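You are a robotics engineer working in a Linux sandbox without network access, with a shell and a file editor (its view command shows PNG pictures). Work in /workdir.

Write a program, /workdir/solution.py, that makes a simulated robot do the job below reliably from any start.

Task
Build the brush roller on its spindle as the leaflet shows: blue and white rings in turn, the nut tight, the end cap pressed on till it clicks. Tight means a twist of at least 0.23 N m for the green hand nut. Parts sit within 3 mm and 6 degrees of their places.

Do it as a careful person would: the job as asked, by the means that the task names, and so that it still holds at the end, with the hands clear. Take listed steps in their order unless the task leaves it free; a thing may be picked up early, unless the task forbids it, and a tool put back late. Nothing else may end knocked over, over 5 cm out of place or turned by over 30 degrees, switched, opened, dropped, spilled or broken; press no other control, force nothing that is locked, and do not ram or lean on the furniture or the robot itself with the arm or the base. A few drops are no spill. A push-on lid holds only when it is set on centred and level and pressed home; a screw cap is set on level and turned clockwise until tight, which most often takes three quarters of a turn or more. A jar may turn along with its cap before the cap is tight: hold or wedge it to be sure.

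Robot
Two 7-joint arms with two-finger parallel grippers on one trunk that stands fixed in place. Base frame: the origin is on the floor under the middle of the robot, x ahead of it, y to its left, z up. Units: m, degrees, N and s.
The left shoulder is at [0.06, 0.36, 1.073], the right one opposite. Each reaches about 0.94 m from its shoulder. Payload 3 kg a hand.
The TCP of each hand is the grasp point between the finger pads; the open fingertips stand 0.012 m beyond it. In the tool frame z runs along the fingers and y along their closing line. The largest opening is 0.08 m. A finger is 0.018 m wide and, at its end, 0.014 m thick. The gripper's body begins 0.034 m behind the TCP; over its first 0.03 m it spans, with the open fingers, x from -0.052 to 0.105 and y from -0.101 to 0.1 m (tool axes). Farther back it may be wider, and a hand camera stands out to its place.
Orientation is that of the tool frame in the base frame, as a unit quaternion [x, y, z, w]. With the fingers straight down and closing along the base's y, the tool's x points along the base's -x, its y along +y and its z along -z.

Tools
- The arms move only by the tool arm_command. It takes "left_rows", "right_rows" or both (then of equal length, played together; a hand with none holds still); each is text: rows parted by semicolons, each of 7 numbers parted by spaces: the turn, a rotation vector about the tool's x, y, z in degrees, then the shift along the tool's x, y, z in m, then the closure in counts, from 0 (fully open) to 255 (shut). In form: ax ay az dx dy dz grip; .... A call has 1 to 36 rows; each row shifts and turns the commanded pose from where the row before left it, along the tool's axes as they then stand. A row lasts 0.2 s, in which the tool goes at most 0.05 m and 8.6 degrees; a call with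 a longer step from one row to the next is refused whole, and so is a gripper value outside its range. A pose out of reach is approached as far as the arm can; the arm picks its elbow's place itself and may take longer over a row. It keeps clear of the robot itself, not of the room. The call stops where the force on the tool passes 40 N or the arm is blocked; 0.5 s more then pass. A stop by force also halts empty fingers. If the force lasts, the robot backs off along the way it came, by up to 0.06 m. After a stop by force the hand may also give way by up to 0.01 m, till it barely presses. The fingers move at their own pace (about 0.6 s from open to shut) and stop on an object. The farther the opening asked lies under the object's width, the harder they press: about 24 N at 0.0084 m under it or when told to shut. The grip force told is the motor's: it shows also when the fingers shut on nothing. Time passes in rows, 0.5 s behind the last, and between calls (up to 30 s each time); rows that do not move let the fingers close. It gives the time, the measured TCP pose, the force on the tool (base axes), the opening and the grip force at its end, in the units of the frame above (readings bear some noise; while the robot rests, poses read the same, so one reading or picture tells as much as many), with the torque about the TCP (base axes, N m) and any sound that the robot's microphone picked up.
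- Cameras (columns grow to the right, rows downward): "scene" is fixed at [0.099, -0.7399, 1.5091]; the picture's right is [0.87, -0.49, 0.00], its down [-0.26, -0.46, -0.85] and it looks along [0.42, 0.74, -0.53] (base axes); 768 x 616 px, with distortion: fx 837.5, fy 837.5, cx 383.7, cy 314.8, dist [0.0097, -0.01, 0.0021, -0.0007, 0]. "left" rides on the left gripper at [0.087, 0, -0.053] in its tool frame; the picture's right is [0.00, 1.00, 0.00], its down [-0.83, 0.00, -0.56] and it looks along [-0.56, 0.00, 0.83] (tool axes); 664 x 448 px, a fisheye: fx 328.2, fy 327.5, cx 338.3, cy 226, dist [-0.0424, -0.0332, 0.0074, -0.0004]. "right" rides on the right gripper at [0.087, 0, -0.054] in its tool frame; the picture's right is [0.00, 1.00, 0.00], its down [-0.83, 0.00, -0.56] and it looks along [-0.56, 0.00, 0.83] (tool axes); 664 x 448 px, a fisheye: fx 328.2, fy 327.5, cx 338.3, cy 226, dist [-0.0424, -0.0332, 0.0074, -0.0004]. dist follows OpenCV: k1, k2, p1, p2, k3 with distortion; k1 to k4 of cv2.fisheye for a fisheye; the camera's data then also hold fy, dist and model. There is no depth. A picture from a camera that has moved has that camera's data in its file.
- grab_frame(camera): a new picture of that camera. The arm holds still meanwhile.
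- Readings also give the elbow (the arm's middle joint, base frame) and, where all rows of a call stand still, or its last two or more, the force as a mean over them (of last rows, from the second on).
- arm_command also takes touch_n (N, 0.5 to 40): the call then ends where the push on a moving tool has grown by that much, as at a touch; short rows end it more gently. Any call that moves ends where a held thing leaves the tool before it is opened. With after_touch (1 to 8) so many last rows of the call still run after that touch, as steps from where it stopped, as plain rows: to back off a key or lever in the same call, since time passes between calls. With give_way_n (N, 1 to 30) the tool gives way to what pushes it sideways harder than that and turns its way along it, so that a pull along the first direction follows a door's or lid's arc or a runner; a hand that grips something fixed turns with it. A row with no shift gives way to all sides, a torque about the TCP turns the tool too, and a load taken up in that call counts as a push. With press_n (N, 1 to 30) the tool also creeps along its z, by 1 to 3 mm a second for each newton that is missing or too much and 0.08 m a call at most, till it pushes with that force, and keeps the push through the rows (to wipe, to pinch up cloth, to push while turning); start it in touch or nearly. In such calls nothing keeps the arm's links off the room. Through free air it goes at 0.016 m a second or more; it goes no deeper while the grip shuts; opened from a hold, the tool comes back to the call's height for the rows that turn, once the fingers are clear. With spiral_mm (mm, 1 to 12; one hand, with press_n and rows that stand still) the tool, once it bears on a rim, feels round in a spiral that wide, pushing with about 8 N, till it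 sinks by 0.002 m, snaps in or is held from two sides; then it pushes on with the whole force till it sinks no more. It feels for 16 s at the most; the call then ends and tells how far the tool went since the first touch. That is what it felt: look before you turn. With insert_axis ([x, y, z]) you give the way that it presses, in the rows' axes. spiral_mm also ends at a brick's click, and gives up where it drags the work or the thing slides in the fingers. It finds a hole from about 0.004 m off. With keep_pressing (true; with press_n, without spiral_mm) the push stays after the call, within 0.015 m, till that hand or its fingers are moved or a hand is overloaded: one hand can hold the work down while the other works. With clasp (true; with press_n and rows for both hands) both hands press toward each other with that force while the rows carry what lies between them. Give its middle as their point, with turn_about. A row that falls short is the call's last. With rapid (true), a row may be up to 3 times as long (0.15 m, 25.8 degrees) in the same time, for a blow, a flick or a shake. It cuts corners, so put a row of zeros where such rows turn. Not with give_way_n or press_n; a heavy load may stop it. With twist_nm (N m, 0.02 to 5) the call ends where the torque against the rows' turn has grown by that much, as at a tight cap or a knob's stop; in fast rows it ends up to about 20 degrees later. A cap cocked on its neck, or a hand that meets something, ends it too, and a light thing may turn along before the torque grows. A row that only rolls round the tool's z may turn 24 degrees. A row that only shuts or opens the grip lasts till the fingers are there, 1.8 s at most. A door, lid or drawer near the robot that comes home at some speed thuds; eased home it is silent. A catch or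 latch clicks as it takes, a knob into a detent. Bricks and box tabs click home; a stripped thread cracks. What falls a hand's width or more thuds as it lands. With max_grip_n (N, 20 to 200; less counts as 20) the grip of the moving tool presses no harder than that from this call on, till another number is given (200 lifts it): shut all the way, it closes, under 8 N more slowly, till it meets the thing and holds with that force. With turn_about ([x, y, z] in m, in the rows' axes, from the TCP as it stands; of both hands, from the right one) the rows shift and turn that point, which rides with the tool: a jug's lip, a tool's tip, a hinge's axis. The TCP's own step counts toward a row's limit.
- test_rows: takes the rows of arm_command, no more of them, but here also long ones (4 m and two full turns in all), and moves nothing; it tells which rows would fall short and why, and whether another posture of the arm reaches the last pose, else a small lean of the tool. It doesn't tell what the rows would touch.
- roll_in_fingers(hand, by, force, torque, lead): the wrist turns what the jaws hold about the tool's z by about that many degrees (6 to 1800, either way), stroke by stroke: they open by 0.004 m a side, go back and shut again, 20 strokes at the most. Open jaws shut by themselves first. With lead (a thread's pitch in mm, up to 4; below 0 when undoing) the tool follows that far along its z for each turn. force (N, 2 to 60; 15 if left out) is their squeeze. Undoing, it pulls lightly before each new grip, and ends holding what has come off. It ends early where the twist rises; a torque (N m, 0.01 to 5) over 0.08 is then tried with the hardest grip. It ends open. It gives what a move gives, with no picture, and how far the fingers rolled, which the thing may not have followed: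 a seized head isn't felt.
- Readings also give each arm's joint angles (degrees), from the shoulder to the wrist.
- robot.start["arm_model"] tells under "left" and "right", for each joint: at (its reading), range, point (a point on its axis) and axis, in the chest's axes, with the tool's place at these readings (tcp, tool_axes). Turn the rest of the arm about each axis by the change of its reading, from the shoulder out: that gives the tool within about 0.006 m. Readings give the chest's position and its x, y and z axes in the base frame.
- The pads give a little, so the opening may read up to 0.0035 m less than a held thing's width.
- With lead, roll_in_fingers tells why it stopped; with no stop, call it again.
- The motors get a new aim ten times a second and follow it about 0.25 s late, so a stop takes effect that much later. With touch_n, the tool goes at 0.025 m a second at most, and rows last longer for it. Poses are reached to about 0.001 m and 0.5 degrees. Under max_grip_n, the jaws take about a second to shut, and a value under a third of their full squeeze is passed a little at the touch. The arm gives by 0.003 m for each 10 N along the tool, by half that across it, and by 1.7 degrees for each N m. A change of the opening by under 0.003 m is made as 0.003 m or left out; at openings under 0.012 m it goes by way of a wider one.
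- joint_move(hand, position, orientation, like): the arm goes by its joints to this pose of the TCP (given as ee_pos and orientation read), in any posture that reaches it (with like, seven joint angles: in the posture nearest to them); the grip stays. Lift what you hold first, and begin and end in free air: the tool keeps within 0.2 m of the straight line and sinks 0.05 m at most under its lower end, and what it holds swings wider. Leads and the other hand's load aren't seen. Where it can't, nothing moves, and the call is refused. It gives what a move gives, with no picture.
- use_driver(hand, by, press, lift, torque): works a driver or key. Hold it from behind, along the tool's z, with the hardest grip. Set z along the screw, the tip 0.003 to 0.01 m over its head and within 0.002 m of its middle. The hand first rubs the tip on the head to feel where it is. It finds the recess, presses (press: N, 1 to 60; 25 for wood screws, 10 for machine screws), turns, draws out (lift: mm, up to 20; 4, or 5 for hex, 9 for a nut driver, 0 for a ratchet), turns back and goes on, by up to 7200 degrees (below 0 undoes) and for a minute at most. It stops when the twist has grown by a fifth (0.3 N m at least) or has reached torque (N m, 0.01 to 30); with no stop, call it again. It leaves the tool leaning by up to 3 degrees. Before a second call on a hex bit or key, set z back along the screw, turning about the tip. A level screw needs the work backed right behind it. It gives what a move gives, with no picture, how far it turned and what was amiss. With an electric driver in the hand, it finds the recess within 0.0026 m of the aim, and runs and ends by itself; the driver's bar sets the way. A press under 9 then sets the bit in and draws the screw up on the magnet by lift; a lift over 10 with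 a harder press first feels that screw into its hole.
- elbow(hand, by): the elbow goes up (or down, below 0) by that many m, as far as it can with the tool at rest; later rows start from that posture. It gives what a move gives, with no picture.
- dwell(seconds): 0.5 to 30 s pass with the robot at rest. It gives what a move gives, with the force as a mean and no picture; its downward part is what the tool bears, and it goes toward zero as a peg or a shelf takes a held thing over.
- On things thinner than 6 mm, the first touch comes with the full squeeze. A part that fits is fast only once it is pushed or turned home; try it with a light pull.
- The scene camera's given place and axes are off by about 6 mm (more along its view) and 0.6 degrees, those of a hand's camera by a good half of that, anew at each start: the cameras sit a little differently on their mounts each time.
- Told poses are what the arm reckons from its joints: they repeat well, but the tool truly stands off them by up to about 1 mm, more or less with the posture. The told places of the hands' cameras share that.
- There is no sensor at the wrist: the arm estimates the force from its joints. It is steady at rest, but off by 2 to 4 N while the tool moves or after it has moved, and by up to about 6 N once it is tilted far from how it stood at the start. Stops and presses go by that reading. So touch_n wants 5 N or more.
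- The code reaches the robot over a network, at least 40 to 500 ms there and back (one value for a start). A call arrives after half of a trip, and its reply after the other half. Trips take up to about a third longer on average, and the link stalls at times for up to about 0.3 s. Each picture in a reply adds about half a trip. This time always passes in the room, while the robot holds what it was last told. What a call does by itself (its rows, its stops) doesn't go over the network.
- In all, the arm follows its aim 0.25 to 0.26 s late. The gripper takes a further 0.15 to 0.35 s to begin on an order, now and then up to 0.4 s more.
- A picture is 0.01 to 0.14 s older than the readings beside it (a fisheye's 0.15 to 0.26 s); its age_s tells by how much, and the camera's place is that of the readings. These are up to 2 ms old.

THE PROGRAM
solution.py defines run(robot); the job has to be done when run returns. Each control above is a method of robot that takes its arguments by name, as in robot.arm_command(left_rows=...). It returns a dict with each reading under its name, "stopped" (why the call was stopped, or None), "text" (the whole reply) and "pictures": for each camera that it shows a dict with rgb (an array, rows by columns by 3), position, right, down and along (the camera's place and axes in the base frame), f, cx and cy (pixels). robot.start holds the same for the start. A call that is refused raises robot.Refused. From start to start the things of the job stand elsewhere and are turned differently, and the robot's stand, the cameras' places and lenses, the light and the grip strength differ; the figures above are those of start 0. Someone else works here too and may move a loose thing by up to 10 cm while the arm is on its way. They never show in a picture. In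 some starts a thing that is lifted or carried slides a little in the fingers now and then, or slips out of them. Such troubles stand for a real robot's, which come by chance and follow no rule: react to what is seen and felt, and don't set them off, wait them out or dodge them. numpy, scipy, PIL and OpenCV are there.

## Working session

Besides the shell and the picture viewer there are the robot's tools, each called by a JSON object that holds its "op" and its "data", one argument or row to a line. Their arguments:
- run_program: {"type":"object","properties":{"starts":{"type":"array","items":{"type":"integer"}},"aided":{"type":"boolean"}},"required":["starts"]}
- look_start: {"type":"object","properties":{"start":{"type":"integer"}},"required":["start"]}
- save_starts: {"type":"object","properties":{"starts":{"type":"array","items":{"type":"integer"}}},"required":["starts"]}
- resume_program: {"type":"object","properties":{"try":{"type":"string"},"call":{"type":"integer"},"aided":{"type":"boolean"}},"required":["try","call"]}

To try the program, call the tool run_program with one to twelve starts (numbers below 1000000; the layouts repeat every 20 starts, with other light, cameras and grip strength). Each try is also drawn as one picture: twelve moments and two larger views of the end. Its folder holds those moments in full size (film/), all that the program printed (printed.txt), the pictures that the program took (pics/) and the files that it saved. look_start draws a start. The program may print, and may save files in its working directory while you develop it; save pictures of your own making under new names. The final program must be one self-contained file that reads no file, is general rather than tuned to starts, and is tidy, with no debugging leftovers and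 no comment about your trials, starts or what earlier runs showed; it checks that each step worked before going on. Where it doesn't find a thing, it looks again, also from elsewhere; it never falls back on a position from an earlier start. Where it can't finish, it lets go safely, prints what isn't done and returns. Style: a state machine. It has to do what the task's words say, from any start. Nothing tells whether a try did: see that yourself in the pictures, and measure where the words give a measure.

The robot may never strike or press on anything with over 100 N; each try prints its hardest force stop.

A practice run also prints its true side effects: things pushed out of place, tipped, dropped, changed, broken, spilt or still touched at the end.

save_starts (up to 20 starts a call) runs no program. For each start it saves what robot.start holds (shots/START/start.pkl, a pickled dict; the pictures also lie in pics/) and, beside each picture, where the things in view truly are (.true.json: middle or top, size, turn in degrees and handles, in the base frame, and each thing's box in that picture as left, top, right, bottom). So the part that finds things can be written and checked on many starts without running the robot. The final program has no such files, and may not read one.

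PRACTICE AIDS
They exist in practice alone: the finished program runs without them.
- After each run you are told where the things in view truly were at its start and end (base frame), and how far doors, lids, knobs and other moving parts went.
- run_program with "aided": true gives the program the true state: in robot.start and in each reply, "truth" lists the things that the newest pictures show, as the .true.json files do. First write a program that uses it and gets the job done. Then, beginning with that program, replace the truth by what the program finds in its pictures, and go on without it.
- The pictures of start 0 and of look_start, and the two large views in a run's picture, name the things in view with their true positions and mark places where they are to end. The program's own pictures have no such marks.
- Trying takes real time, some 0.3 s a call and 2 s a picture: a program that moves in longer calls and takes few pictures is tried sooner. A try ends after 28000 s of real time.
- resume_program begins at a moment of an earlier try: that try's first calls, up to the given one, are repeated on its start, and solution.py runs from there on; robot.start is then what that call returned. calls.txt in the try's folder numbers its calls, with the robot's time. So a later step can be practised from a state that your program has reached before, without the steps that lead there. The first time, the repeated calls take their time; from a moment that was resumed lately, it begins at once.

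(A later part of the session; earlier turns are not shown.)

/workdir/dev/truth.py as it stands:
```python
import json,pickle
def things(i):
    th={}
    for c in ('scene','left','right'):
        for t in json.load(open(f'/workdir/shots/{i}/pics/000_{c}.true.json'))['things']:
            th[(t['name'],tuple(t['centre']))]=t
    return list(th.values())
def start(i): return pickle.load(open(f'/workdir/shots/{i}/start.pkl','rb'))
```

```bash
cd /workdir && cat dev/src/c_survey.py dev/src/c_tparts.py dev/src/c_uplan.py
```

```text
# ---------------------------------------------------------------- surveying the table

CELL = 0.002
LEAFLET_WIDTH, CLOTH_GIVE = 0.41, 0.02
PLAN = np.dstack(np.mgrid[0.3:1.0:CELL, -0.7:0.8:CELL])
BOARD_COLOUR = np.array([143.0, 158.0, 152.0])
BOARD_TINT, TABLE_TINT, WHITE_TINT, BLACK_TINT = TINTS = np.array([[-0.10, -0.04], [0.035, -0.115], [0.01, -0.04], [0, 0.01]])


def at_height(plan, z):
    return np.dstack([plan, np.broadcast_to(z, plan.shape[:2])])


def plan_picture(views, points, hides=None):
    """The median colour of each point over the views that show it; NaN where none does."""
    layers = np.array([view.colours(points) for view in views])
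    for layer, view in zip(layers, views):
        layer[~view.sees(points) | (hides(view.origin, points) if hides else False)] = np.nan
    middle = np.isfinite(layers).sum(0, keepdims=True) // 2
    return np.take_along_axis(np.sort(layers, axis=0), middle, 0)[0]


def tint(colours):
    """Red and blue against green, whatever the brightness."""
    shade = np.log(colours + 3)
    return shade[..., [0, 2]] - shade[..., [1]]


def hue_and_saturation(colours):
    hsv = cv2.cvtColor(np.nan_to_num(colours).reshape(-1, 1, 3), cv2.COLOR_RGB2HSV).reshape(colours.shape)
    return hsv[..., 0], hsv[..., 1]


def colour_of(kind, colours):
    """Which of the colours are those of a kind of part."""
    if SHAPES[kind].hues:
        hue, saturation = hue_and_saturation(colours)
        low, high = SHAPES[kind].hues
        return ((hue - low) % 360 < high - low) & (saturation > 0.28)
    distances = np.linalg.norm(tint(np.nan_to_num(colours))[..., None, :] - TINTS, axis=-1)
    grey = (distances.min(-1) < 0.1) & (distances.argmin(-1) >= 2)
    return grey & (colours.mean(-1) > 95 if kind == "white" else colours.mean(-1) < 135)


def balance(view, room):
    """Sets a view's white balance by the board, if it shows enough of it."""
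    points = room.bare_board()
    points = points[view.sees(points)]
    if len(points) > 400:
        view.gain = view.gain * BOARD_COLOUR / np.median(view.colours(points), axis=0)


def find_rectangle(picture, plan, half, period):
    """Where, and how turned, a rectangle stands out most from the picture round it."""
    cell = plan[1, 0, 0] - plan[0, 0, 0]
    reach = int((np.linalg.norm(half) + 0.02) / cell)
    offsets = at_height(np.dstack(np.mgrid[-reach:reach + 1, -reach:reach + 1]) * cell, 0.0)
    found = []
    for yaw in np.arange(-period / 2, period / 2, 3):
        outside = rectangle_distance(offsets, 0, yaw, half)
        kernel = -np.sign(outside) * (np.abs(outside) < 0.02)
        response = cv2.filter2D(picture.astype(np.float32), -1, kernel - (kernel != 0) * kernel.sum() / np.abs(kernel).sum())
        found.append((response.max(), yaw, *plan.reshape(-1, 2)[response.argmax()]))
    _, yaw, x, y = max(found)
    return x, y, yaw


def find_board(views, height):
    plan = PLAN[::2, ::2]
    greenness = []
    for view in views:
        redness = tint(plan_picture([view], at_height(plan, height)))[..., 0]
        greenness.append(np.nan_to_num(np.clip(np.nanmedian(redness) - redness, -0.1, 0.1)))
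    x, y, yaw = find_rectangle(np.sum(greenness, axis=0), plan, BOARD_HALF, 180)

    def outline(x, view):
        return slab_outline(Stand(x[:3], x[3]), BOARD_HALF, -BOARD_THICKNESS - BOARD_BEVEL, -BOARD_BEVEL, view.origin)

    x, quality = fit_edges(outline, [x, y, height, yaw], [0.006, 0.006, 0.012, 1.5], views, (5, 2.5, 1.2, 0.7))
    return Stand(x[:3], x[3]), quality


def stand_outline(stand, eye, bare_from):
    return joined([slab_outline(stand, (PLATE_HALF, PLATE_HALF), 0, PLATE_TOP, eye), spindle_outline(stand, eye, bare_from)])


def find_stand(views, room):
    """Finds the square plate on the board, then which way the shaft's corners point."""
    plan = PLAN[::2, ::2]
    points = at_height(plan, room.board.foot[2] + PLATE_TOP)
    not_board = np.linalg.norm(tint(plan_picture(views, points)) - BOARD_TINT, axis=-1) > 0.06
    x, y, yaw = find_rectangle(not_board & (room.outside_board(points) < -0.01), plan, (PLATE_HALF, PLATE_HALF), 90)

    def outline(x, view):
        return stand_outline(Stand(np.r_[x[:2], room.board.foot[2]], x[2]), view.origin, room.stack)

    x, quality = max((fit_edges(outline, [x, y, yaw + quarter], [0.003, 0.003, 2], views, (3, 1.5, 0.7)) for quarter in (0, 90)),
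                     key=lambda fit: fit[1])
    return Stand(np.r_[x[:2], room.board.foot[2]], x[2]), quality


def leaflet_points(cloud, room):
    """Points all over the leaflet: the upright plane on which most of the raised points lie."""
    cloud = cloud[(cloud[:, 2] > room.table + 0.025) & (room.outside_board(cloud) > 0.01) & (room.outside_board(cloud) < 0.3)]
    best, rng = np.zeros(len(cloud), bool), np.random.default_rng(0)
    for _ in range(300 if len(cloud) > 20 else 0):
        a, b, c = rng.choice(cloud, 3, replace=False)
        normal = unit(np.cross(b - a, c - a))
        on_plane = np.abs((cloud - a) @ normal) < 0.004
        if 0.2 < abs(normal[2]) < 0.8 and on_plane.sum() > best.sum():
            best = on_plane
    if best.sum() < 15:
        return np.empty((0, 3))
    middle = cloud[best].mean(0)
    normal = np.linalg.svd(cloud[best] - middle, full_matrices=False)[2][2]
    sideways = unit(np.cross(UP, normal))
    rising = np.cross(normal, sideways) / np.cross(normal, sideways)[2]
    span = np.sort((cloud[best] - middle) @ sideways)
    span = max((span[(span >= end) & (span < end + LEAFLET_WIDTH)] for end in span), key=len)
    width, height = np.mgrid[span[-1] - LEAFLET_WIDTH:span[0] + LEAFLET_WIDTH:0.008, room.table:room.table + 0.3:0.007].reshape(2, -1, 1)
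    return middle + width * sideways + (height - middle[2]) * rising


def cloth_points(views, cloth, room):
    """Points that fill the cloths, as high as all views allow them to be."""
    columns = PLAN[::3, ::3][cloth[::3, ::3]]
    points, standing = [np.empty((0, 3))], np.ones(len(columns), bool)
    for z in room.table + np.arange(0.004, 0.11, 0.008) if len(columns) else ():
        layer = np.c_[columns, np.full(len(columns), z)]
        standing &= sum(view.sees(layer) & (hue_and_saturation(view.colours(layer))[1] < 0.22) for view in views) < 2
        points.append(layer[standing] - UP * CLOTH_GIVE)
    return np.vstack(points)


def map_surroundings(views, cloud, room):
    """Notes how far the table reaches, and the leaflet and the cloths on it."""
    picture = plan_picture(views, at_height(PLAN, room.table))
    bright = cv2.morphologyEx((picture.max(-1) > 135).astype(np.uint8), cv2.MORPH_OPEN, np.ones((7, 7)))
    rim = max(cv2.findContours(bright, cv2.RETR_EXTERNAL, cv2.CHAIN_APPROX_SIMPLE)[0], key=cv2.contourArea)
    top = cv2.fillConvexPoly(np.zeros_like(bright), cv2.boxPoints(cv2.minAreaRect(rim)).round().astype(np.int32), 1)
    room.ground = cv2.erode(top, np.ones((5, 5))) > 0
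    coloured = ((hue_and_saturation(picture)[1] > 0.33) & room.ground).astype(np.uint8)
    cloth = cv2.dilate(cv2.morphologyEx(coloured, cv2.MORPH_OPEN, np.ones((31, 31))), np.ones((41, 41))) & coloured > 0
    leaflet = leaflet_points(cloud, room)
    room.clutter = cKDTree(np.vstack([leaflet, cloth_points(views, cloth, room)]))
    room.ground &= ~cloth
    if len(leaflet):
        cells = ((leaflet[:, :2] - PLAN[0, 0]) / CELL)[:, ::-1].round().astype(np.int32)
        behind = cv2.fillConvexPoly(np.zeros_like(bright), cv2.convexHull(cells), 1)
        room.ground &= np.cumsum(behind, axis=0) == 0


def track_stand(view, room):
    """The stand as a view shows it now, None if it is no longer near its place."""
    def outline(x, view):
        return slab_outline(Stand(np.r_[x[:2], room.stand.foot[2]], x[2]), (PLATE_HALF, PLATE_HALF), 0, PLATE_TOP, view.origin)

    x, quality = fit_edges(outline, [*room.stand.foot[:2], room.stand.yaw], [0.003, 0.003, 3], [view], (3, 1.5, 0.7))
    return Stand(np.r_[x[:2], room.stand.foot[2]], x[2]) if quality > 0.2 else None


# ---------------------------------------------------------------- finding the parts

def shows(view, part, room):
    """Whether all of a part lies in plain sight."""
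    rim = part.centre + rim_strokes(part.shape.radius + 0.002, 0.0, 12)[:, 0] @ part.axes.T
    return view.sees(rim).mean() > 0.8 and room.spindle_hides(view.origin, rim).mean() < 0.2


def likeness(part, views):
    """How well, from 0 to 1, the part's colour fills its place in the views and ends there."""
    shape, scores = part.shape, []
    faces = [-shape.height / 2 * 0.7, shape.height / 2 * 0.7]
    inner = np.vstack([rim_strokes(shape.radius * share, z, 24)[:, 0] for share in (0.68, 0.85) for z in faces])
    outer = np.vstack([rim_strokes(shape.radius + 0.003, z / 0.7 + np.copysign(0.003, z), 36)[:, 0] for z in faces])
    for view in views:
        inside, around = (part.centre + points @ part.axes.T for points in (inner, outer))
        around = around[cv2.convexHull(view.project(around).astype(np.float32), returnPoints=False).ravel()]
        scores.append(np.mean(colour_of(part.kind, view.colours(inside)))
                      - 0.7 * np.mean(colour_of(part.kind, view.colours(around))))
    return float(np.mean(scores))


def resting_poses(kind, spot, room):
    """The ways in which a part may lie at about a spot: flat, leaning on an edge, or on its rim."""
    r, half = SHAPES[kind].radius, SHAPES[kind].height / 2
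    spot = spot * [1, 1, 0]
    floors = set(room.floor_under(spot + rim_strokes(0.006, 0.0, 4)[:, 0]))
    poses = [Part(kind, spot + UP * (floor + half)) for floor in floors]
    for outside, low, step in ((room.outside_board, room.table, BOARD_THICKNESS),
                               (room.outside_plate, room.board.foot[2], PLATE_TOP)):
        outward = unit([*(outside(spot + 1e-4 * np.eye(3)[:2]) - outside(spot)), 0])
        for tilt in np.radians([11, 16, 23, 32, 42]):
            shift = step / np.tan(tilt) - r * np.cos(tilt) + half * np.sin(tilt) - outside(spot)
            if abs(shift) < 0.012 and step < 2 * r * np.sin(tilt):
                centre = spot + outward * shift + UP * (low + r * np.sin(tilt) + half * np.cos(tilt))
                poses.append(Part(kind, centre, turn(np.cross(UP, outward) * tilt)))
    return poses + [Part(kind, spot + UP * (max(floors) + r), about_z(yaw) @ turn([0, np.pi / 2, 0]))
                    for yaw in range(0, 180, 20)]


def refined(part, views, slack):
    """The part, fitted to the views; one that lies level stays so."""
    tilts = [] if abs(part.axis[2]) > 0.999 else [axis * 7 for axis in part.axes.T[:2]]
    return fit_part(part, views, np.diag([slack, slack, 0.002 if len(views) > 1 else 0.0005]), tilts)


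def identify(kind, spot, views, room):
    """The part of a kind that the views show at about a spot, if any."""
    poses = resting_poses(kind, spot, room)
    views = sorted((view for view in views if shows(view, poses[0], room)), key=lambda v: np.linalg.norm(v.origin - spot))[:4]
    if not views:
        return None
    for size in (0.005, 0.002):
        nudges = np.mgrid[-1:2, -1:2, 0:1].reshape(3, -1).T * size
        poses = [max((replace(pose, centre=pose.centre + nudge) for nudge in nudges), key=lambda p: likeness(p, views))
                 for pose in poses]
        best = max(likeness(pose, views) for pose in poses)
        poses = sorted((pose for pose in poses if likeness(pose, views) > max(0.3, best - 0.2)),
                       key=lambda pose: -likeness(pose, views) - 0.1 * abs(pose.axis[2]))[:4]
        if not poses:
            return None
    fits = [refined(pose, views, 0.002) for pose in poses]
    part = max(fits, key=lambda fit: fit.quality + 0.3 * likeness(fit, views) + 0.015 * (fit.axis[2] > 0.999))
    part.note=[(round(angle(f.axis,UP)),round(f.quality,2),round(likeness(f,views),2)) for f in fits]
    return part if part.quality > 0.25 and likeness(part, views) > 0.45 else None


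def likely_spots(kind, picture, room):
    """Where a plan picture has a patch of a part's colour and size, the likeliest first."""
    radius = SHAPES[kind].radius / CELL
    distance = np.hypot(*np.mgrid[-20:21, -20:21])
    inside, around = distance < radius + 0.5, np.abs(distance - radius - 4) < 2
    mask = (colour_of(kind, picture) & room.ground).astype(np.float32)
    response = cv2.filter2D(mask, -1, inside / inside.sum() - 0.8 * around / around.sum())
    for _ in range(8):
        row, column = np.unravel_index(response.argmax(), response.shape)
        if response[row, column] < 0.15:
            break
        cv2.circle(response, (int(column), int(row)), int(1.3 * radius), 0.0, -1)
        yield np.r_[PLAN[row, column], room.table]


def update_parts(views, room, kinds):
    """Forgets the parts that the views show to be gone, and looks in them for those of kinds that are missing."""
    for part in list(room.parts):
        plain = [view for view in views if shows(view, part, room)]
        if plain and max(likeness(part, [view]) for view in plain) < 0.3:
            room.parts.remove(part)
    points = at_height(PLAN, cv2.blur(room.floor_under(at_height(PLAN, 0.0)), (9, 9)) + 0.008)
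    for group in [views] + [[view] for view in views if len(views) > 1]:
        missing = room.missing(kinds)
        picture = plan_picture(group, points, room.spindle_hides) if missing else None
        for kind, count in missing.items():
            for spot in likely_spots(kind, picture, room):
                if count and room.is_vacant(spot) and (part := identify(kind, spot, views, room)) and room.is_vacant(part.centre):
                    room.parts.append(part)
                    count -= 1


def still_there(part, view, room):
    """Whether a view leaves no doubt that a part lies where it is thought to."""
    if not shows(view, part, room):
        return True
    seen = refined(part, [view], 0.003)
    return np.linalg.norm(seen.centre - part.centre) < 0.006 and likeness(seen, [view]) > 0.5


def find_on_spindle(kind, views, room):
    """The part of a kind that sits on the spindle over the stack, if the views show one."""
    half = SHAPES[kind].height / 2
    poses = [Part(kind, room.stand.at(z + half)) for z in np.arange(room.stack, TIP + 0.002, 0.002)]

    def fit(pose):
        return likeness(pose, views) + 2 * edge_score(lambda _, view: part_outline(pose, view.origin, False), None, views, 2)

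    slack = 0.0007 * len(views)
    part = fit_part(max(poses, key=fit), views, np.diag([slack, slack, 0.002]), [])
    return part if part.quality > 0.25 and likeness(part, views) > 0.25 else None


# ---------------------------------------------------------------- planning

# hover: a pose high over the table and q, the posture there; looks: the poses to take pictures from
Way = namedtuple("Way", "hover q looks")
Grasp = namedtuple("Grasp", "hand p R opening way cost")
Search = namedtuple("Search", "yaw_step leans offsets elbows margin")
PLAIN = Search(10, (0, -8, 10, -15, 20, 30, 40), (0,), (0, 20, 38), 0.0)
WIDE = Search(6, range(-24, 53, 4), (0, -0.5, 0.5, -1, 1), (0, 20, 38), 0.0)
SEARCHES = (PLAIN, WIDE, WIDE._replace(elbows=(0, 20, 38, 55, -30, -50, -65), margin=-0.006))
LEANS_ON_RIM = (55, 65, 48, 75, 82)
NEAR_LOOK, FAR_LOOK, STUD_LOOK = 0.035, 0.09, 0.03
DEPTHS = dict.fromkeys(SHAPES, 0.043) | {"bush": 0.03, "nut": 0.015, "cap": 0.007}  # how far the hand takes a part on


def twist(hand, p, R):
    """By how much the hand is turned from facing away from its shoulder."""
    return abs(wrap(bearing(R[:, 1]) - 90 - bearing(p - hand.arm.shoulder)))


def inwards(hand, p):
    return unit((hand.arm.shoulder - p) * [1, 1, 0])


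def over_tip(held, stand, R, gap):
    """The TCP's place at which the held part's underside is gap over the spindle's tip."""
    return stand.at(TIP + gap + held.shape.height / 2) - R @ held.centre


def threading_axes(held, stand):
    """The tool axes that hold a part level, with its bore turned as the shaft is."""
    level = swing(held.axis, UP)
    corner = stand.yaw - bearing(level @ held.axes[:, 0])
    return [about_z(corner + yaw) @ level for yaw in range(0, 360, 60 if held.shape.keyed else 20)]


def way_to_spindle(hand, held, room, reserve=0.0):
    """The way to the spindle with a part in the hand; reserve is reach that has to be left over."""
    stand = replace(room.stand, foot=room.stand.foot - inwards(hand, room.stand.foot) * reserve)
    tip = stand.at(TIP)
    for R in sorted(threading_axes(held, stand), key=lambda R: twist(hand, tip, R)):
        above = over_tip(held, stand, R, STUD_LOOK)
        rays = [R @ (np.array([0.03, side, 0.035]) - CAMERA) for side in (0.035, -0.035)]
        looks = [(tip + ray / ray[2] * (above + R @ CAMERA - tip)[2] - R @ CAMERA, R) for ray in rays]
        hover = np.r_[(above + inwards(hand, tip) * 0.04)[:2], room.safe_height + 0.04 * max(0, R[2, 0])]
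        path = looks + [(above, R), (over_tip(held, stand, R, -DEPTHS[held.kind]), R)]
        for elbow in (10, 40):
            q = hand.arm.posture(hover, R, elbow)
            if q is not None and hand.arm.follow(q, path, room, 2 * held.shape.radius, spindle=False) is not None:
                return Way((hover, R), q, looks)
    return None


def can_thread(hand, held, room):
    """Whether the hand gets the part onto the spindle, however its bore may be turned."""
    return all(way_to_spindle(hand, replace(held, axes=held.axes @ about_z(spin)), room, reserve=0.008)
               for spin in ((0, 20, 40) if held.shape.keyed else (0,)))


def grasp_poses(part, room, search):
    """Tool poses that take the part across its diameter with the hand clear, each with its lean and a cost."""
    shape = part.shape
    tops = (part.axis, -part.axis) if part.on_rim and part.kind not in ONE_WAY_UP else (part.axis,)
    for top, lean in product(tops, LEANS_ON_RIM if part.on_rim else search.leans):
        for yaw in range(-180, 180, search.yaw_step):
            R = swing(UP, top) @ pointing_down(yaw, lean)
            if angle(-R[:, 2], UP) > 55 or part.on_rim and abs(R[2, 1]) > 0.2:
                continue
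            lowest = part.centre - R[:, 2] * (FINGERTIP - 0.004)
            if not part.on_rim:
                tips = 0.004 * R[:, 2] @ part.axis - FINGER_HALF * abs(R[:, 0] @ part.axis)
                lowest = lowest - part.axis * (shape.height / 2 + tips)
            for offset in search.offsets:
                aside = offset * (MAX_OPENING / 2 - 0.004 - shape.radius)
                for play, rise in ((0.008, 0.0015), (0.004, 0.0015), (0.008, 0.003), (0.004, 0.0045)):
                    p = lowest + (UP * (rise - 0.0015) if part.on_rim else part.axis * rise) + R[:, 1] * aside
                    opening = min(MAX_OPENING, 2 * (shape.radius + play + abs(aside)))
                    surfaces, things = room.hand_clearance(p, R, opening, part)
                    if surfaces > 0.0005 and things > search.margin:
                        cost = (abs(lean) / (6 if lean < 0 else 10) + angle(-R[:, 2], UP) / 15 + 500 * (0.008 - play)
                                + 700 * (rise - 0.0015) + 200 * max(0, 0.012 - things) + 100 * abs(aside))
                        yield cost, lean, p, R, opening
                        break
                    if things < search.margin - 0.007:
                        break


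def way_down(hand, part, room, p, R, opening, q, margin):
    """The way down to a grasp whose posture is q, None if there is no clear one."""
    near = p + (UP if part.on_rim else unit(part.axis + UP)) * NEAR_LOOK
    looks = [(near + UP * (FAR_LOOK - NEAR_LOOK), R), (near, R)]
    q = hand.arm.follow(q, looks[::-1], room, opening, part, margin=margin)
    for pull_in in (0.0, 0.04, 0.08) if q is not None else ():
        hover = np.r_[(near + pull_in * inwards(hand, p))[:2], room.safe_height], R
        q_hover = hand.arm.follow(q, [hover], room, opening, part, margin=margin)
        if q_hover is not None:
            return Way(hover, q_hover, looks)
    return None


def plan_grasp(part, hands, room, avoid=()):
    """The easiest grasp that has a clear way down and lets the part be threaded; avoid lists grasps that failed."""
    threadable = {}
    for search in SEARCHES:
        options, out_of_reach = [], set()
        for number, (cost, lean, p, R, opening) in enumerate(grasp_poses(part, room, search)):
            for hand in hands:
                failures = sum(other.hand is hand and turn_between(other.R, R) < 25 for other in avoid)
                across = max(0, -hand.arm.side * (part.centre[1] - room.stand.foot[1]))
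                total = cost + 4 * failures + 15 * across + twist(hand, p, R) / 90
                options += [(total + abs(elbow) / 15, number, hand, lean, p, R, opening, elbow) for elbow in search.elbows]
        for cost, number, hand, lean, p, R, opening, elbow in sorted(options, key=lambda option: option[0]):
            if (number, hand) in out_of_reach or threadable.get((hand, lean)) is False:
                continue
            q = hand.arm.posture(p, R, elbow)
            if q is None:
                out_of_reach.add((number, hand))
            elif room.clearance(hand.arm.spheres(q))[1].min() > search.margin:
                if (hand, lean) not in threadable:
                    threadable[hand, lean] = can_thread(hand, as_held(part, p, R), room)
                if threadable[hand, lean] and (way := way_down(hand, part, room, p, R, opening, q, search.margin)):
                    return Grasp(hand, p, R, opening, way, cost)
    return None


def as_held(part, p, R):
    """The part in the tool frame, once the jaws have centred it and set it square."""
    held = part.seen_from(p, R)
    if held.axis[0] < 2 * held.axis[2]:
        held = held.flipped()
    return replace(held, centre=held.centre * [1, 0, 1], axes=swing(held.axis, unit(held.axis * [1, 0, 1])) @ held.axes)
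```

```bash
cd /workdir && cat dev/src/d_job.py dev/rec.py dev/wrap.py dev/sumlog.py dev/data.py
```

```text
# ---------------------------------------------------------------- the job

# x, y (towards the hand's own side), z, yaw (likewise) and lean of the poses from which a hand looks over the table
LOOKOUTS = ((0.50, 0.24, 1.08, 0, 10), (0.64, 0.26, 1.06, 75, 10), (0.68, 0.24, 1.06, 0, 0),
            (0.64, 0.20, 1.06, -80, 10), (0.60, 0.10, 1.06, -10, -25), (0.56, 0.06, 1.08, -10, 20))
NUT_TORQUE, THREAD_LEAD = 0.35, 1.25


class Job:
    """Each state is a method that returns the next state; LIMITS says how often one may run for one part."""
    LIMITS = {"survey": 3, "search": 5, "choose": 14, "align": 8, "reseat": 3, "tighten": 4, "press_cap": 4}

    def __init__(self, robot):
        self.robot = robot
        self.hands = [Hand(robot, "left"), Hand(robot, "right")]
        self.hand = None  # the one that is at work; the other is parked
        self.room = Room()
        self.step = 0
        self.part = self.grasp = None  # the part in question as it lies, and how it is taken
        self.held = None  # the part in the jaws, in the tool frame
        self.stud = None  # the stand as the working hand's camera places it
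        self.fastened = False
        self.failed_grasps, self.runs = [], Counter()

    def run(self):
        state = self.survey
        while state:
            self.runs[state.__name__] += 1
            if self.runs[state.__name__] > self.LIMITS.get(state.__name__, 50):
                print(f"Giving up after repeated attempts to {state.__name__.replace('_', ' ')}.")
                state = self.finish
            state = state()

    @property
    def kind(self):
        return ORDER[self.step]

    # ------------------------------------------------------------ shared moves

    def park(self, hand):
        hand.rise_to(self.room.safe_height if self.room.stand else 1.06)
        hand.jump(np.array([0.42, 0.47 * hand.arm.side, 1.1]), FINGERS_DOWN)

    def use(self, hand):
        if self.hand not in (None, hand):
            self.park(self.hand)
        self.hand = hand

    def look_from(self, p, R):
        view = self.hand.look_from(p, R)
        if self.room.stand:
            balance(view, self.room)
            self.hand.gain = view.gain
        return view

    def look_round(self, hand, aside=0.0):
        self.use(hand)
        self.park(hand)
        side = hand.arm.side
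        return [self.look_from(np.array([x, y * side + aside, z]), pointing_down(yaw * side, lean))
                for x, y, z, yaw, lean in LOOKOUTS]

    def go_over(self, way):
        """Brings the working hand to the start of a way."""
        self.hand.rise_to(self.room.safe_height)
        return self.hand.jump(*way.hover, way.q)

    def come_upright(self):
        """Brings a hand that can do so over the spindle with its fingers straight down; gives the way on."""
        nut = Part("nut", np.array([0, 0, 0.0045]), FINGERS_DOWN)
        for hand in sorted(self.hands, key=lambda hand: hand is not self.hand):
            if way := way_to_spindle(hand, nut, self.room, reserve=0.008):
                self.use(hand)
                return way if self.go_over(way) else None
        return None

    def straddle(self):
        """Sets the open fingers round the part on top of the spindle; gives that part, None if that fails."""
        way = self.come_upright()
        if way is None:
            return None
        hand, shape, R = self.hand, SHAPES[self.kind], way.hover[1]
        hand.set_opening(2 * shape.radius + 0.016)
        part = find_on_spindle(self.kind, [self.look_from(*pose) for pose in way.looks], self.room)
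        if part is None:
            return None
        goal = part.centre + UP * (FINGERTIP - shape.height / 2)
        for height in (TIP + 0.035, TIP + 0.025):
            hand.move(np.r_[goal[:2], self.room.stand.foot[2] + height], R)
        hand.lower_to(goal, R)
        return part if hand.is_at(goal, R) else None

    def leave_spindle(self):
        self.hand.jaws(max(self.hand.width, 2 * SHAPES[self.kind].radius + 0.016))
        self.held = None
        self.hand.rise_to(self.room.stand.at(TIP + 0.05)[2])

    def depth(self):
        """How far the held part's underside is below the spindle's tip."""
        return (over_tip(self.held, self.stud, self.hand.R, 0.0) - self.hand.p)[2]

    def push_on(self):
        """Takes the held part down the spindle, feeling for the way where it catches; True if it got far enough."""
        hand, goal = self.hand, DEPTHS[self.kind]
        if self.depth() < goal - 0.0025:
            hand.move(hand.p - UP * (goal - self.depth()), step=0.005, touch_n=TOUCH)
        if self.depth() < goal - 0.0025 and hand.holds(self.kind):
            hand.press(8, spiral_mm=3)
        return self.depth() > goal - 0.0025 or not hand.holds(self.kind)

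    # ------------------------------------------------------------ states

    def survey(self):
        """Calibrates both hands' cameras and maps the board, the stand, the surroundings and the parts."""
        room, views, clouds = self.room, [], []
        for hand in self.hands:
            hand.set_opening(MAX_OPENING)
            self.park(hand)
        for hand in self.hands:
            own = self.look_round(hand, aside=(0.0, 0.08, -0.08)[self.runs["survey"] - 1])
            hand.mount, cloud = calibrate(own)
            views += own
            clouds.append(cloud)
        cloud = np.vstack(clouds)
        room.board, board_quality = find_board(views, 0.745)
        for view in views:
            balance(view, room)
        stand, stand_quality = find_stand(views, room)
        if min(board_quality, stand_quality) < 0.18:
            return self.survey
        room.stand = stand
        map_surroundings(views, cloud, room)
        update_parts(views, room, ORDER)
        return self.choose

    def search(self):
        """Looks over the table again for the stand and for the parts that are missing."""
        room, views = self.room, []
        for hand in sorted(self.hands, key=lambda hand: hand is not self.hand):
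            if not self.held:
                hand.set_opening(MAX_OPENING)
            views += self.look_round(hand, room.stand.foot[1] + (0.0, 0.1, -0.1)[(self.runs["search"] - 1) % 3])
            stand, quality = find_stand(views, room)
            if quality > 0.18:
                room.stand = stand
            update_parts(views, room, ORDER[self.step:])
            if not room.missing(ORDER[self.step:]):
                break
        return self.choose

    def choose(self):
        """Picks the next part; of several alike the hardest to get at goes first, while the stack is low."""
        room = self.room
        if room.missing(ORDER[self.step:]) and not self.runs["search"]:
            return self.search
        plans = [(plan_grasp(part, self.hands, room, self.failed_grasps), part) for part in room.parts if part.kind == self.kind]
        plans = [plan for plan in plans if plan[0]]
        if not plans:
            room.parts = [part for part in room.parts if part.kind != self.kind]
            return self.search
        self.grasp, self.part = max(plans, key=lambda plan: plan[0].cost)
        return self.approach

    def approach(self):
        """Comes down over the part, looking on the way whether it still lies there."""
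        room, grasp, hand = self.room, self.grasp, self.grasp.hand
        self.use(hand)
        hand.set_opening(grasp.opening)
        path = grasp.way.looks + [(grasp.p, grasp.R)]
        if not self.go_over(grasp.way) or hand.arm.follow(hand.q, path, room, grasp.opening, self.part, margin=-0.008) is None:
            self.failed_grasps.append(grasp)
            return self.choose
        views = []
        for pose in [grasp.way.hover] + grasp.way.looks:
            views.append(self.look_from(*pose))
            if not hand.is_at(*pose):
                self.failed_grasps.append(grasp)
                return self.withdraw
            if not still_there(self.part, views[-1], room):
                room.parts.remove(self.part)
                update_parts(views[-1:], room, ORDER[self.step:])
                return self.withdraw
        seen = identify(self.kind, self.part.centre, views[1:], room)
        if seen and self.kind not in ONE_WAY_UP and seen.axis @ self.part.axis < 0:
            seen = seen.flipped()
        room.parts.remove(self.part)
        room.parts += [seen] if seen else []
        if not seen or np.linalg.norm(seen.centre - self.part.centre) > 0.006 or angle(seen.axis, self.part.axis) > 7:
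            return self.withdraw
        tilt = swing(self.part.axis, seen.axis)
        self.grasp = grasp._replace(p=seen.centre + tilt @ (grasp.p - self.part.centre), R=tilt @ grasp.R)
        self.part = seen
        return self.take

    def withdraw(self):
        """Goes back up the way it came."""
        way = self.grasp.way
        self.hand.travel([pose for pose in way.looks[::-1] + [way.hover] if pose[0][2] > self.hand.p[2] - 0.003])
        if not self.held:
            return self.choose
        return self.align if self.hand.holds(self.kind) else self.lost

    def take(self):
        hand, grasp = self.hand, self.grasp
        floor = self.room.hand_clearance(grasp.p, grasp.R, grasp.opening, self.part)[0]
        hand.lower_to(grasp.p + UP * max(0.0, 0.0008 - floor), grasp.R)
        if hand.is_at(grasp.p, grasp.R):
            hand.jaws(0.0)
        if hand.closure == 255 and hand.holds(self.kind):
            self.room.parts.remove(self.part)
            self.held = as_held(self.part, hand.p, hand.R)
        else:
            hand.jaws(grasp.opening)
            self.failed_grasps.append(grasp)
        return self.withdraw

    def lost(self):
        """The part has left the jaws: lets it come to rest, then sees whether it fell on the spindle or beside it."""
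        print(f"The {SHAPES[self.kind].label} slipped from the fingers.")
        self.held = None
        self.robot.dwell(seconds=3)
        return self.check

    def align(self):
        """Carries the part to the spindle and measures both of them in the same two pictures."""
        hand, room = self.hand, self.room
        way = way_to_spindle(hand, self.held, room)
        if way is None:
            return self.put_back
        arrived = self.go_over(way)
        views = [self.look_from(*pose) for pose in way.looks if arrived and hand.holds(self.kind)]
        if not hand.holds(self.kind):
            return self.lost
        if not arrived:
            return self.align
        retry = self.runs["align"] > 1
        held = fit_part(self.held, views, np.diag([0.002 if retry else 0.001, 0.001, 0.003]) @ hand.R,
                        [(0, 6 if retry else 2.5, 0)], tool_frame)
        if held.quality < 0.3:
            return self.align if not retry else self.put_back
        # The jaws hold the part in their middle, so what is seen of an offset is the camera's own.
        hand.mount[0] -= 0.7 * held.centre[1]
        self.held = replace(held, centre=held.centre * [1, 0.3, 1])
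        for view in views:
            view.remount(hand.mount)
        self.stud, quality = fit_spindle(room.stand, views, room.stack, 0.004 if retry else 0.002)
        if quality < 0.2:
            return self.align if not retry else self.put_back
        return self.thread

    def thread(self):
        """Lowers the part over the stud and on to the shaft."""
        hand = self.hand
        R = min(threading_axes(self.held, self.stud), key=lambda R: turn_between(R, hand.R))
        if not self.held.shape.keyed:
            R = swing(hand.R @ self.held.axis, UP) @ hand.R
        for gap in (0.02, 0.011, 0.003):
            hand.move(over_tip(self.held, self.stud, R, gap), R)
        hand.heard = ""
        return self.release if self.push_on() else self.ease_on

    def ease_on(self):
        """A keyed part that rests on the shaft's shoulder is turned a little; any other is aligned anew."""
        hand, level = self.hand, self.hand.R
        if self.held.shape.keyed and self.depth() > TIP - SHOULDER - 0.004:
            for yaw in (12, -12, 24, -24):
                R = about_z(yaw) @ level
                hand.move(over_tip(self.held, self.stud, hand.R, SHOULDER - TIP + 0.004), step=0.005)
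                hand.move(over_tip(self.held, self.stud, R, SHOULDER - TIP + 0.004), R)
                if self.push_on():
                    return self.release
        hand.move(over_tip(self.held, self.stud, hand.R, STUD_LOOK), step=0.005, touch_n=10)
        if self.depth() > 0:
            return self.release
        return self.align if hand.holds(self.kind) else self.lost

    def release(self):
        self.leave_spindle()
        return self.check

    def check(self):
        """Looks from the side whether the part sits in its place on the spindle."""
        hand, room = self.hand, self.room
        towards = inwards(hand, room.stand.foot)
        pose = np.r_[(room.stand.foot + 0.07 * towards)[:2], room.safe_height], pointing_down(bearing(-towards))
        hand.rise_to(room.safe_height)
        hand.jump(*pose)
        hand.set_opening(MAX_OPENING)
        view = self.look_from(*pose)
        room.stand = track_stand(view, room) or room.stand
        self.part = find_on_spindle(self.kind, [view], room)
        if self.part is None:
            update_parts([view], room, ORDER[self.step:])
            return self.choose
        bottom = self.part.centre[2] - self.part.shape.height / 2 - room.stand.foot[2]
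        if self.kind == "nut" and not (self.fastened and bottom < room.stack + 0.004):
            return self.tighten
        if self.kind == "cap" and not self.fastened:
            return self.press_cap
        if bottom > max(room.stack + 0.006, TIP - 0.046):
            return self.reseat
        return self.next_part

    def reseat(self):
        """Takes hold again of a part that has not slid down."""
        part = self.straddle()
        if part:
            self.hand.jaws(0.0)
        if not part or not self.hand.holds(self.kind):
            return self.release
        self.held = as_held(part, self.hand.p, self.hand.R)
        self.stud = replace(self.room.stand, foot=np.r_[part.centre[:2], self.room.stand.foot[2]])
        return self.release if self.push_on() else self.ease_on

    def tighten(self):
        """Runs the nut down till the twist has reached its torque twice in a row."""
        stops, straddled = 0, self.straddle()
        for _ in range(6 if straddled else 0):
            self.hand.read(self.robot.roll_in_fingers(
                hand=self.hand.name, by=180 if stops else 1800, force=20, torque=NUT_TORQUE, lead=THREAD_LEAD))
            stops = stops + 1 if "torque" in self.hand.stopped else 0
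            if stops == 2 or self.hand.p[2] < self.room.stand.at(self.room.stack + 0.004)[2]:
                break
        self.fastened = stops == 2
        return self.release

    def press_cap(self):
        """Presses the cap home with the shut fingertips, till it is heard to snap."""
        self.fastened = any("snap" in hand.heard for hand in self.hands)
        if not self.fastened and (way := self.come_upright()):
            hand, top = self.hand, self.part.centre + UP * self.part.shape.height / 2
            hand.heard = ""
            hand.jaws(0.0)
            hand.move(top + UP * (FINGERTIP + 0.015), way.hover[1])
            hand.move(top + UP * (FINGERTIP - 0.004), step=0.003, touch_n=TOUCH)
            hand.press(min(30, 22 + 4 * self.runs["press_cap"]), rows=10)
            self.fastened = "snap" in hand.heard
            hand.rise_to(top[2] + 0.04)
        return self.check

    def next_part(self):
        print(f"Step {self.step + 1}: the {SHAPES[self.kind].label} is on.")
        self.room.stack = SHOULDER if self.kind == "disc" else self.room.stack + SHAPES[self.kind].height
        self.step += 1
        self.fastened, self.failed_grasps, self.runs = False, [], Counter()
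        return self.choose if self.step < len(ORDER) else self.finish

    def set_down(self):
        """Lays the held part back where it was taken from."""
        hand, grasp = self.hand, self.grasp
        self.go_over(grasp.way)
        hand.travel(grasp.way.looks)
        hand.lower_to(grasp.p, grasp.R)
        hand.jaws(grasp.opening)
        self.held = None
        self.withdraw()

    def put_back(self):
        self.set_down()
        self.failed_grasps.append(self.grasp)
        return self.search

    def finish(self):
        if self.held:
            self.set_down()
        if self.hand:
            self.park(self.hand)
        left = ", ".join(SHAPES[kind].label for kind in ORDER[self.step:])
        print(f"Not done: {left}." if left else "The brush roller is built.")


def run(robot):
    Job(robot).run()
import pickle as _pk, os as _os
class Recorder:
    """dev only: wraps the robot, logs calls, saves pictures with truth"""
    def __init__(s,robot):
        s._r=robot; s.start=robot.start; s.Refused=robot.Refused; s.last=robot.start; s.n=0; s.tag=''; s.truth=robot.start.get('truth')
        s.f=open('log.txt','w'); s.pk=open('views.pk','wb')
        _pk.dump({k:v for k,v in robot.start.items() if k!='pictures'},open('start.pk','wb'))
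    def log(s,*a): s.f.write(' '.join(str(x) for x in a)+'\n'); s.f.flush()
    def __getattr__(s,name):
        fn=getattr(s._r,name)
        def call(**kw):
            s.n+=1
            try: L=fn(**kw)
            except s.Refused as e:
                s.log(f'#{s.n} {name} REFUSED {e}'); raise
            if name=='grab_frame':
                h=kw['camera']; s.truth=L.get('truth'); pic={k:v for k,v in L['pictures'][h].items() if k!='rgb'}
                rec=dict(n=s.n,tag=s.tag,hand=h,pic=pic,truth=s.truth)
                if h!='scene': rec.update(p=s.last[h+'_ee_pos'],quat=s.last[h+'_orientation'],width=s.last[h+'_width'])
                _pk.dump(rec,s.pk); s.pk.flush(); s.log(f'#{s.n} look {h[0]} {s.tag}')
            elif 't' in L:
                s.last=L; h=kw.get('hand') or ('left' if 'left_rows' in kw else 'right' if 'right_rows' in kw else 'left')
                e=Rotation.from_matrix(Rotation.from_quat(L[h+'_orientation']).as_matrix()@FINGERS_DOWN.T).as_euler('ZYX',degrees=True)
                o={k:(np.round(v,3).tolist() if not isinstance(v,str) else v) for k,v in kw.items() if 'rows' not in k and k not in('hand','like','position','orientation')}
                x=[l for l in L['text'].split('\n') if not l.startswith(('left_','right_','t:','chest','hardest','stops so','stopped')) and 'joints allow' not in l]
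                s.log(f"#{s.n} {L['t']:.0f}s {h[0]} {name[:4] if name!='arm_command' else ''}{o or ''} p={L[h+'_ee_pos']} e={e.round(1).tolist()} F={L[h+'_force']} Mz={L[h+'_moment'][2]} w={L[h+'_width']}",('STOP '+L['stopped'].split('):')[-1].split(';')[0]) if L['stopped'] else '',x or '')
            return L
        return call


# ---- dev only
import time as _time, traceback as _tb
def _r(v,n=1): return np.round(np.asarray(v,float)*1000,n).tolist()
def _near(robot,kind,c):
    T=[t for t in robot.truth or [] if kind in t['name'].replace('brush','') and 'stand' not in t['name'] and 'board' not in t['name']]
    if not T: return ''
    t=min(T,key=lambda t:np.linalg.norm(np.array(t['centre'])-c)); return f"err={_r(c-np.array(t['centre']))} tilt={t['tilt']}"
def _d(p): return None if p is None else f"{p.kind} {p.centre.round(4).tolist()} tilt={angle(p.axis,UP):.0f} q={p.quality:.2f}"
INJECT={}
def run(robot):
    robot=Recorder(robot); G=globals(); job=Job(robot); log=robot.log
    def spy(name,show):
        f=G[name]
        def g(*a,**k):
            t=_time.time(); x=f(*a,**k); s=show(x,*a)
            if s: log(f'   {name} {_time.time()-t:.1f}s',s)
            return x
        G[name]=g
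    spy('identify',lambda x,k,s,v,r:f"{_d(x)} {_near(robot,k,x.centre)} {getattr(x,'note','') if len(x.note)>1 else ''}" if x else f'no {k} {s.round(3)}')
    spy('find_on_spindle',lambda x,k,v,r:f"{_d(x)} like={likeness(x,v):.2f} proud={_r(x.centre[2]-x.shape.height/2-r.stand.foot[2]-r.stack)} {_near(robot,k,x.centre)}" if x else 'NONE')
    spy('fit_spindle',lambda x,s,*a:f"{x[0].foot.round(4).tolist()} q={x[1]:.2f} shift={_r(x[0].foot-s.foot)}")
    spy('track_stand',lambda x,v,r:f"{x.foot.round(4).tolist()} yaw={x.yaw:.1f}" if x else 'NONE')
    spy('find_stand',lambda x,v,r:f"{x[0].foot.round(4).tolist()} yaw={x[0].yaw:.1f} q={x[1]:.2f}")
    spy('still_there',lambda x,*a:'' if x else 'GONE')
    spy('fit_part',lambda x,p,v,s,t,fr=None:f"held {_r(x.centre)} d={_r(x.centre-p.centre)} pitch={angle(x.axis,p.axis):.1f} q={x.quality:.2f} {_near(robot,p.kind,x.carried_to(*v[-1].tool).centre)}" if fr is tool_frame else '')
    spy('plan_grasp',lambda g,p,*a:f"{_d(p)} -> "+(f"{g.hand.name} yaw={bearing(g.R[:,1])-90:.0f} lean={np.degrees(np.arctan2(g.R[:,0]@p.axis,-g.R[:,2]@p.axis)):.0f} open={g.opening:.3f} cost={g.cost:.1f}" if g else 'NONE'))
    class Runs(Counter):
        def __setitem__(s,k,v):
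            super().__setitem__(k,v); robot.tag=f'{job.step} {ORDER[min(job.step,13)]} {k}'; log('=====',robot.tag,v)
            if INJECT: INJECT['hook'](job,k,v)
    G['Counter0']=Counter
    class J(Job):
        def __setattr__(s,k,v): object.__setattr__(s,k,Runs() if k=='runs' else v)
    job=J(robot)
    try: job.run()
    except Exception: log(_tb.format_exc()); raise
    finally: log('runs',robot.n,'t',robot.last['t'],'mounts',[_r(h.mount) for h in job.hands])
import sys,re,glob,ast,numpy as np
STD='choose approach take withdraw align thread release check'.split()
for run in sorted(glob.glob('/workdir/runs/'+sys.argv[1])):
    try: L=open(run+'/log.txt').read().split('\n')
    except FileNotFoundError: continue
    print('##',run.split('/')[-1],L[-2][:150] if L[-2].startswith('runs') else 'NO END')
    steps={}; cur=None; q={}; stops={}
    for l in L:
        if l.startswith('====='):
            _,i,k,s,n=l.split(); cur=(int(i),k); steps.setdefault(cur,[]).append(s)
        elif l.startswith('   '):
            w=l.split(); m=re.search(r'q=([\d.]+)',l)
            if m and w[0]!='plan_grasp': q.setdefault(w[0],[]).append((float(m.group(1)),cur[1]))
            if w[0]=='find_on_spindle' and 'proud' in l: q.setdefault('proud',[]).append(float(re.search(r'proud=([-\d.]+)',l).group(1))); q.setdefault('like',[]).append((float(re.search(r'like=([-\d.]+)',l).group(1)),cur[1]))
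            if w[0]=='fit_part':
                d=ast.literal_eval(re.search(r'd=(\[.*?\])',l).group(1))
                if max(map(abs,d))>2.5: steps[cur].append(f'(slid {d})')
            if 'NONE' in l or 'GONE' in l: steps[cur].append(f'({w[0]} none)')
        elif ('STOP' in l or 'REFUSED' in l) and cur:
            t=l.split('STOP')[-1].strip()
            t={'the force on the tool ch':'touch','it sank and bears again,':'sank','the twist at the wrist r':'torque','the held thing left the ':'LEFT'}.get(t[:24],t[:60])
            z=re.search(r'p=\[.*?, .*?, (.*?)\]',l); steps[cur].append(f"[{l.split()[0]} {t} {z.group(1) if z else ''}]")
        if 'snap' in l or 'crack' in l: steps[cur].append('[snap]' if 'snap' in l else '[CRACK]')
        if 'Traceback' in l: print('\n'.join(L[L.index(l):]))
    for (i,k),s in steps.items():
        t=' '.join(s).replace('choose approach take withdraw align','A').replace('thread release check','B').replace(' next_part','').replace('survey ','',1)
        if t not in('A B','finish'): print('  ',i,k,t)
    print('   min',{k:min(v) for k,v in q.items() if k!='proud'},'proud',q.get('proud'))
import glob,pickle,os,time,sys
from truth import *
_src=os.path.dirname(os.path.abspath(__file__))+'/src/'
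for _f in sorted(glob.glob(_src+'*.py')): exec(compile(open(_f).read(),_f,'exec'))
np.set_printoptions(precision=4,suppress=True,linewidth=170)
def kind(n): return [k for k in SHAPES if k in n.replace('brush','')][0]
def recs(run):
    out=[]
    with open(f'{run}/views.pk','rb') as g:
        while True:
            try: out.append(pickle.load(g))
            except EOFError: break
    fs=sorted(glob.glob(f'{run}/pics/*.png'),key=lambda f:int(os.path.basename(f).split('_')[0]))
    fs=[f for f in fs if not os.path.basename(f).startswith('000')]
    for r,f in zip(out,fs[len(fs)-len(out):] if len(fs)>len(out) else fs): r['file']=f
    return [r for r in out if 'file' in r]
def view(r,mount=np.zeros(6)):
    pic=dict(r['pic'],rgb=cv2.imread(r['file'])[...,::-1].copy())
    return View(pic,mount,(np.array(r['p']),Rotation.from_quat(r['quat']).as_matrix()),r['width'],np.ones(3))
def layout(run): return int(run.rstrip('/').split('start')[-1])%20
def save(ims,cols=3,f='/workdir/dev/v.png'):
    ims=[np.clip(i,0,255).astype(np.uint8) for i in ims]; ims=[i if i.ndim==3 else cv2.cvtColor(i,cv2.COLOR_GRAY2RGB) for i in ims]
    while len(ims)%cols: ims.append(np.zeros_like(ims[0]))
    cv2.imwrite(f,np.vstack([np.hstack(ims[i:i+cols]) for i in range(0,len(ims),cols)])[...,::-1])
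def surveys(run):
    """calibrated survey views, cached mounts"""
    R=[r for r in recs(run) if r['tag']=='survey']; f=f'{run}/mount.pk'
    V={h:[view(r) for r in R if r['hand']==h] for h in('left','right')}
    if os.path.exists(f): M=pickle.load(open(f,'rb'))
    else: M={h:calibrate(V[h]) for h in V}; pickle.dump(M,open(f,'wb'))
    for h in V:
        for v in V[h]: v.remount(M[h][0])
    return V,M
def runs(pattern='*'): return [r for r in sorted(glob.glob('/workdir/runs/'+pattern)) if os.path.exists(r+'/views.pk') and os.path.getsize(r+'/views.pk')>0]
def parts_of(T): return [t for t in T if 'tilt' in t and not any(w in t['name'] for w in('stand','board','leaflet','towel','bucket','shirt'))]
def true_part(t,foot):
    c=np.array(t['centre']); ax=about_z(t['yaw']+30)
    if t['tilt'] and c[2]<0.8:
        d=c-foot; o=np.abs(d[:2])-BOARD_HALF; i=np.argmax(o); e=np.zeros(3); e[i]=np.sign(d[i]); a=np.radians(t['tilt'])
        ax=swing(UP,UP*np.cos(a)+e*np.sin(a))@ax
    return Part(kind(t['name']),c,ax)
def true_foot(run):
    for r in recs(run):
        for t in r['truth'] or []:
            if 'stand' in t['name']: return np.array([*t['centre'][:2],0.75])
    for t in things(layout(run)):
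        if 'stand' in t['name']: return np.array([*t['centre'][:2],0.75])
```

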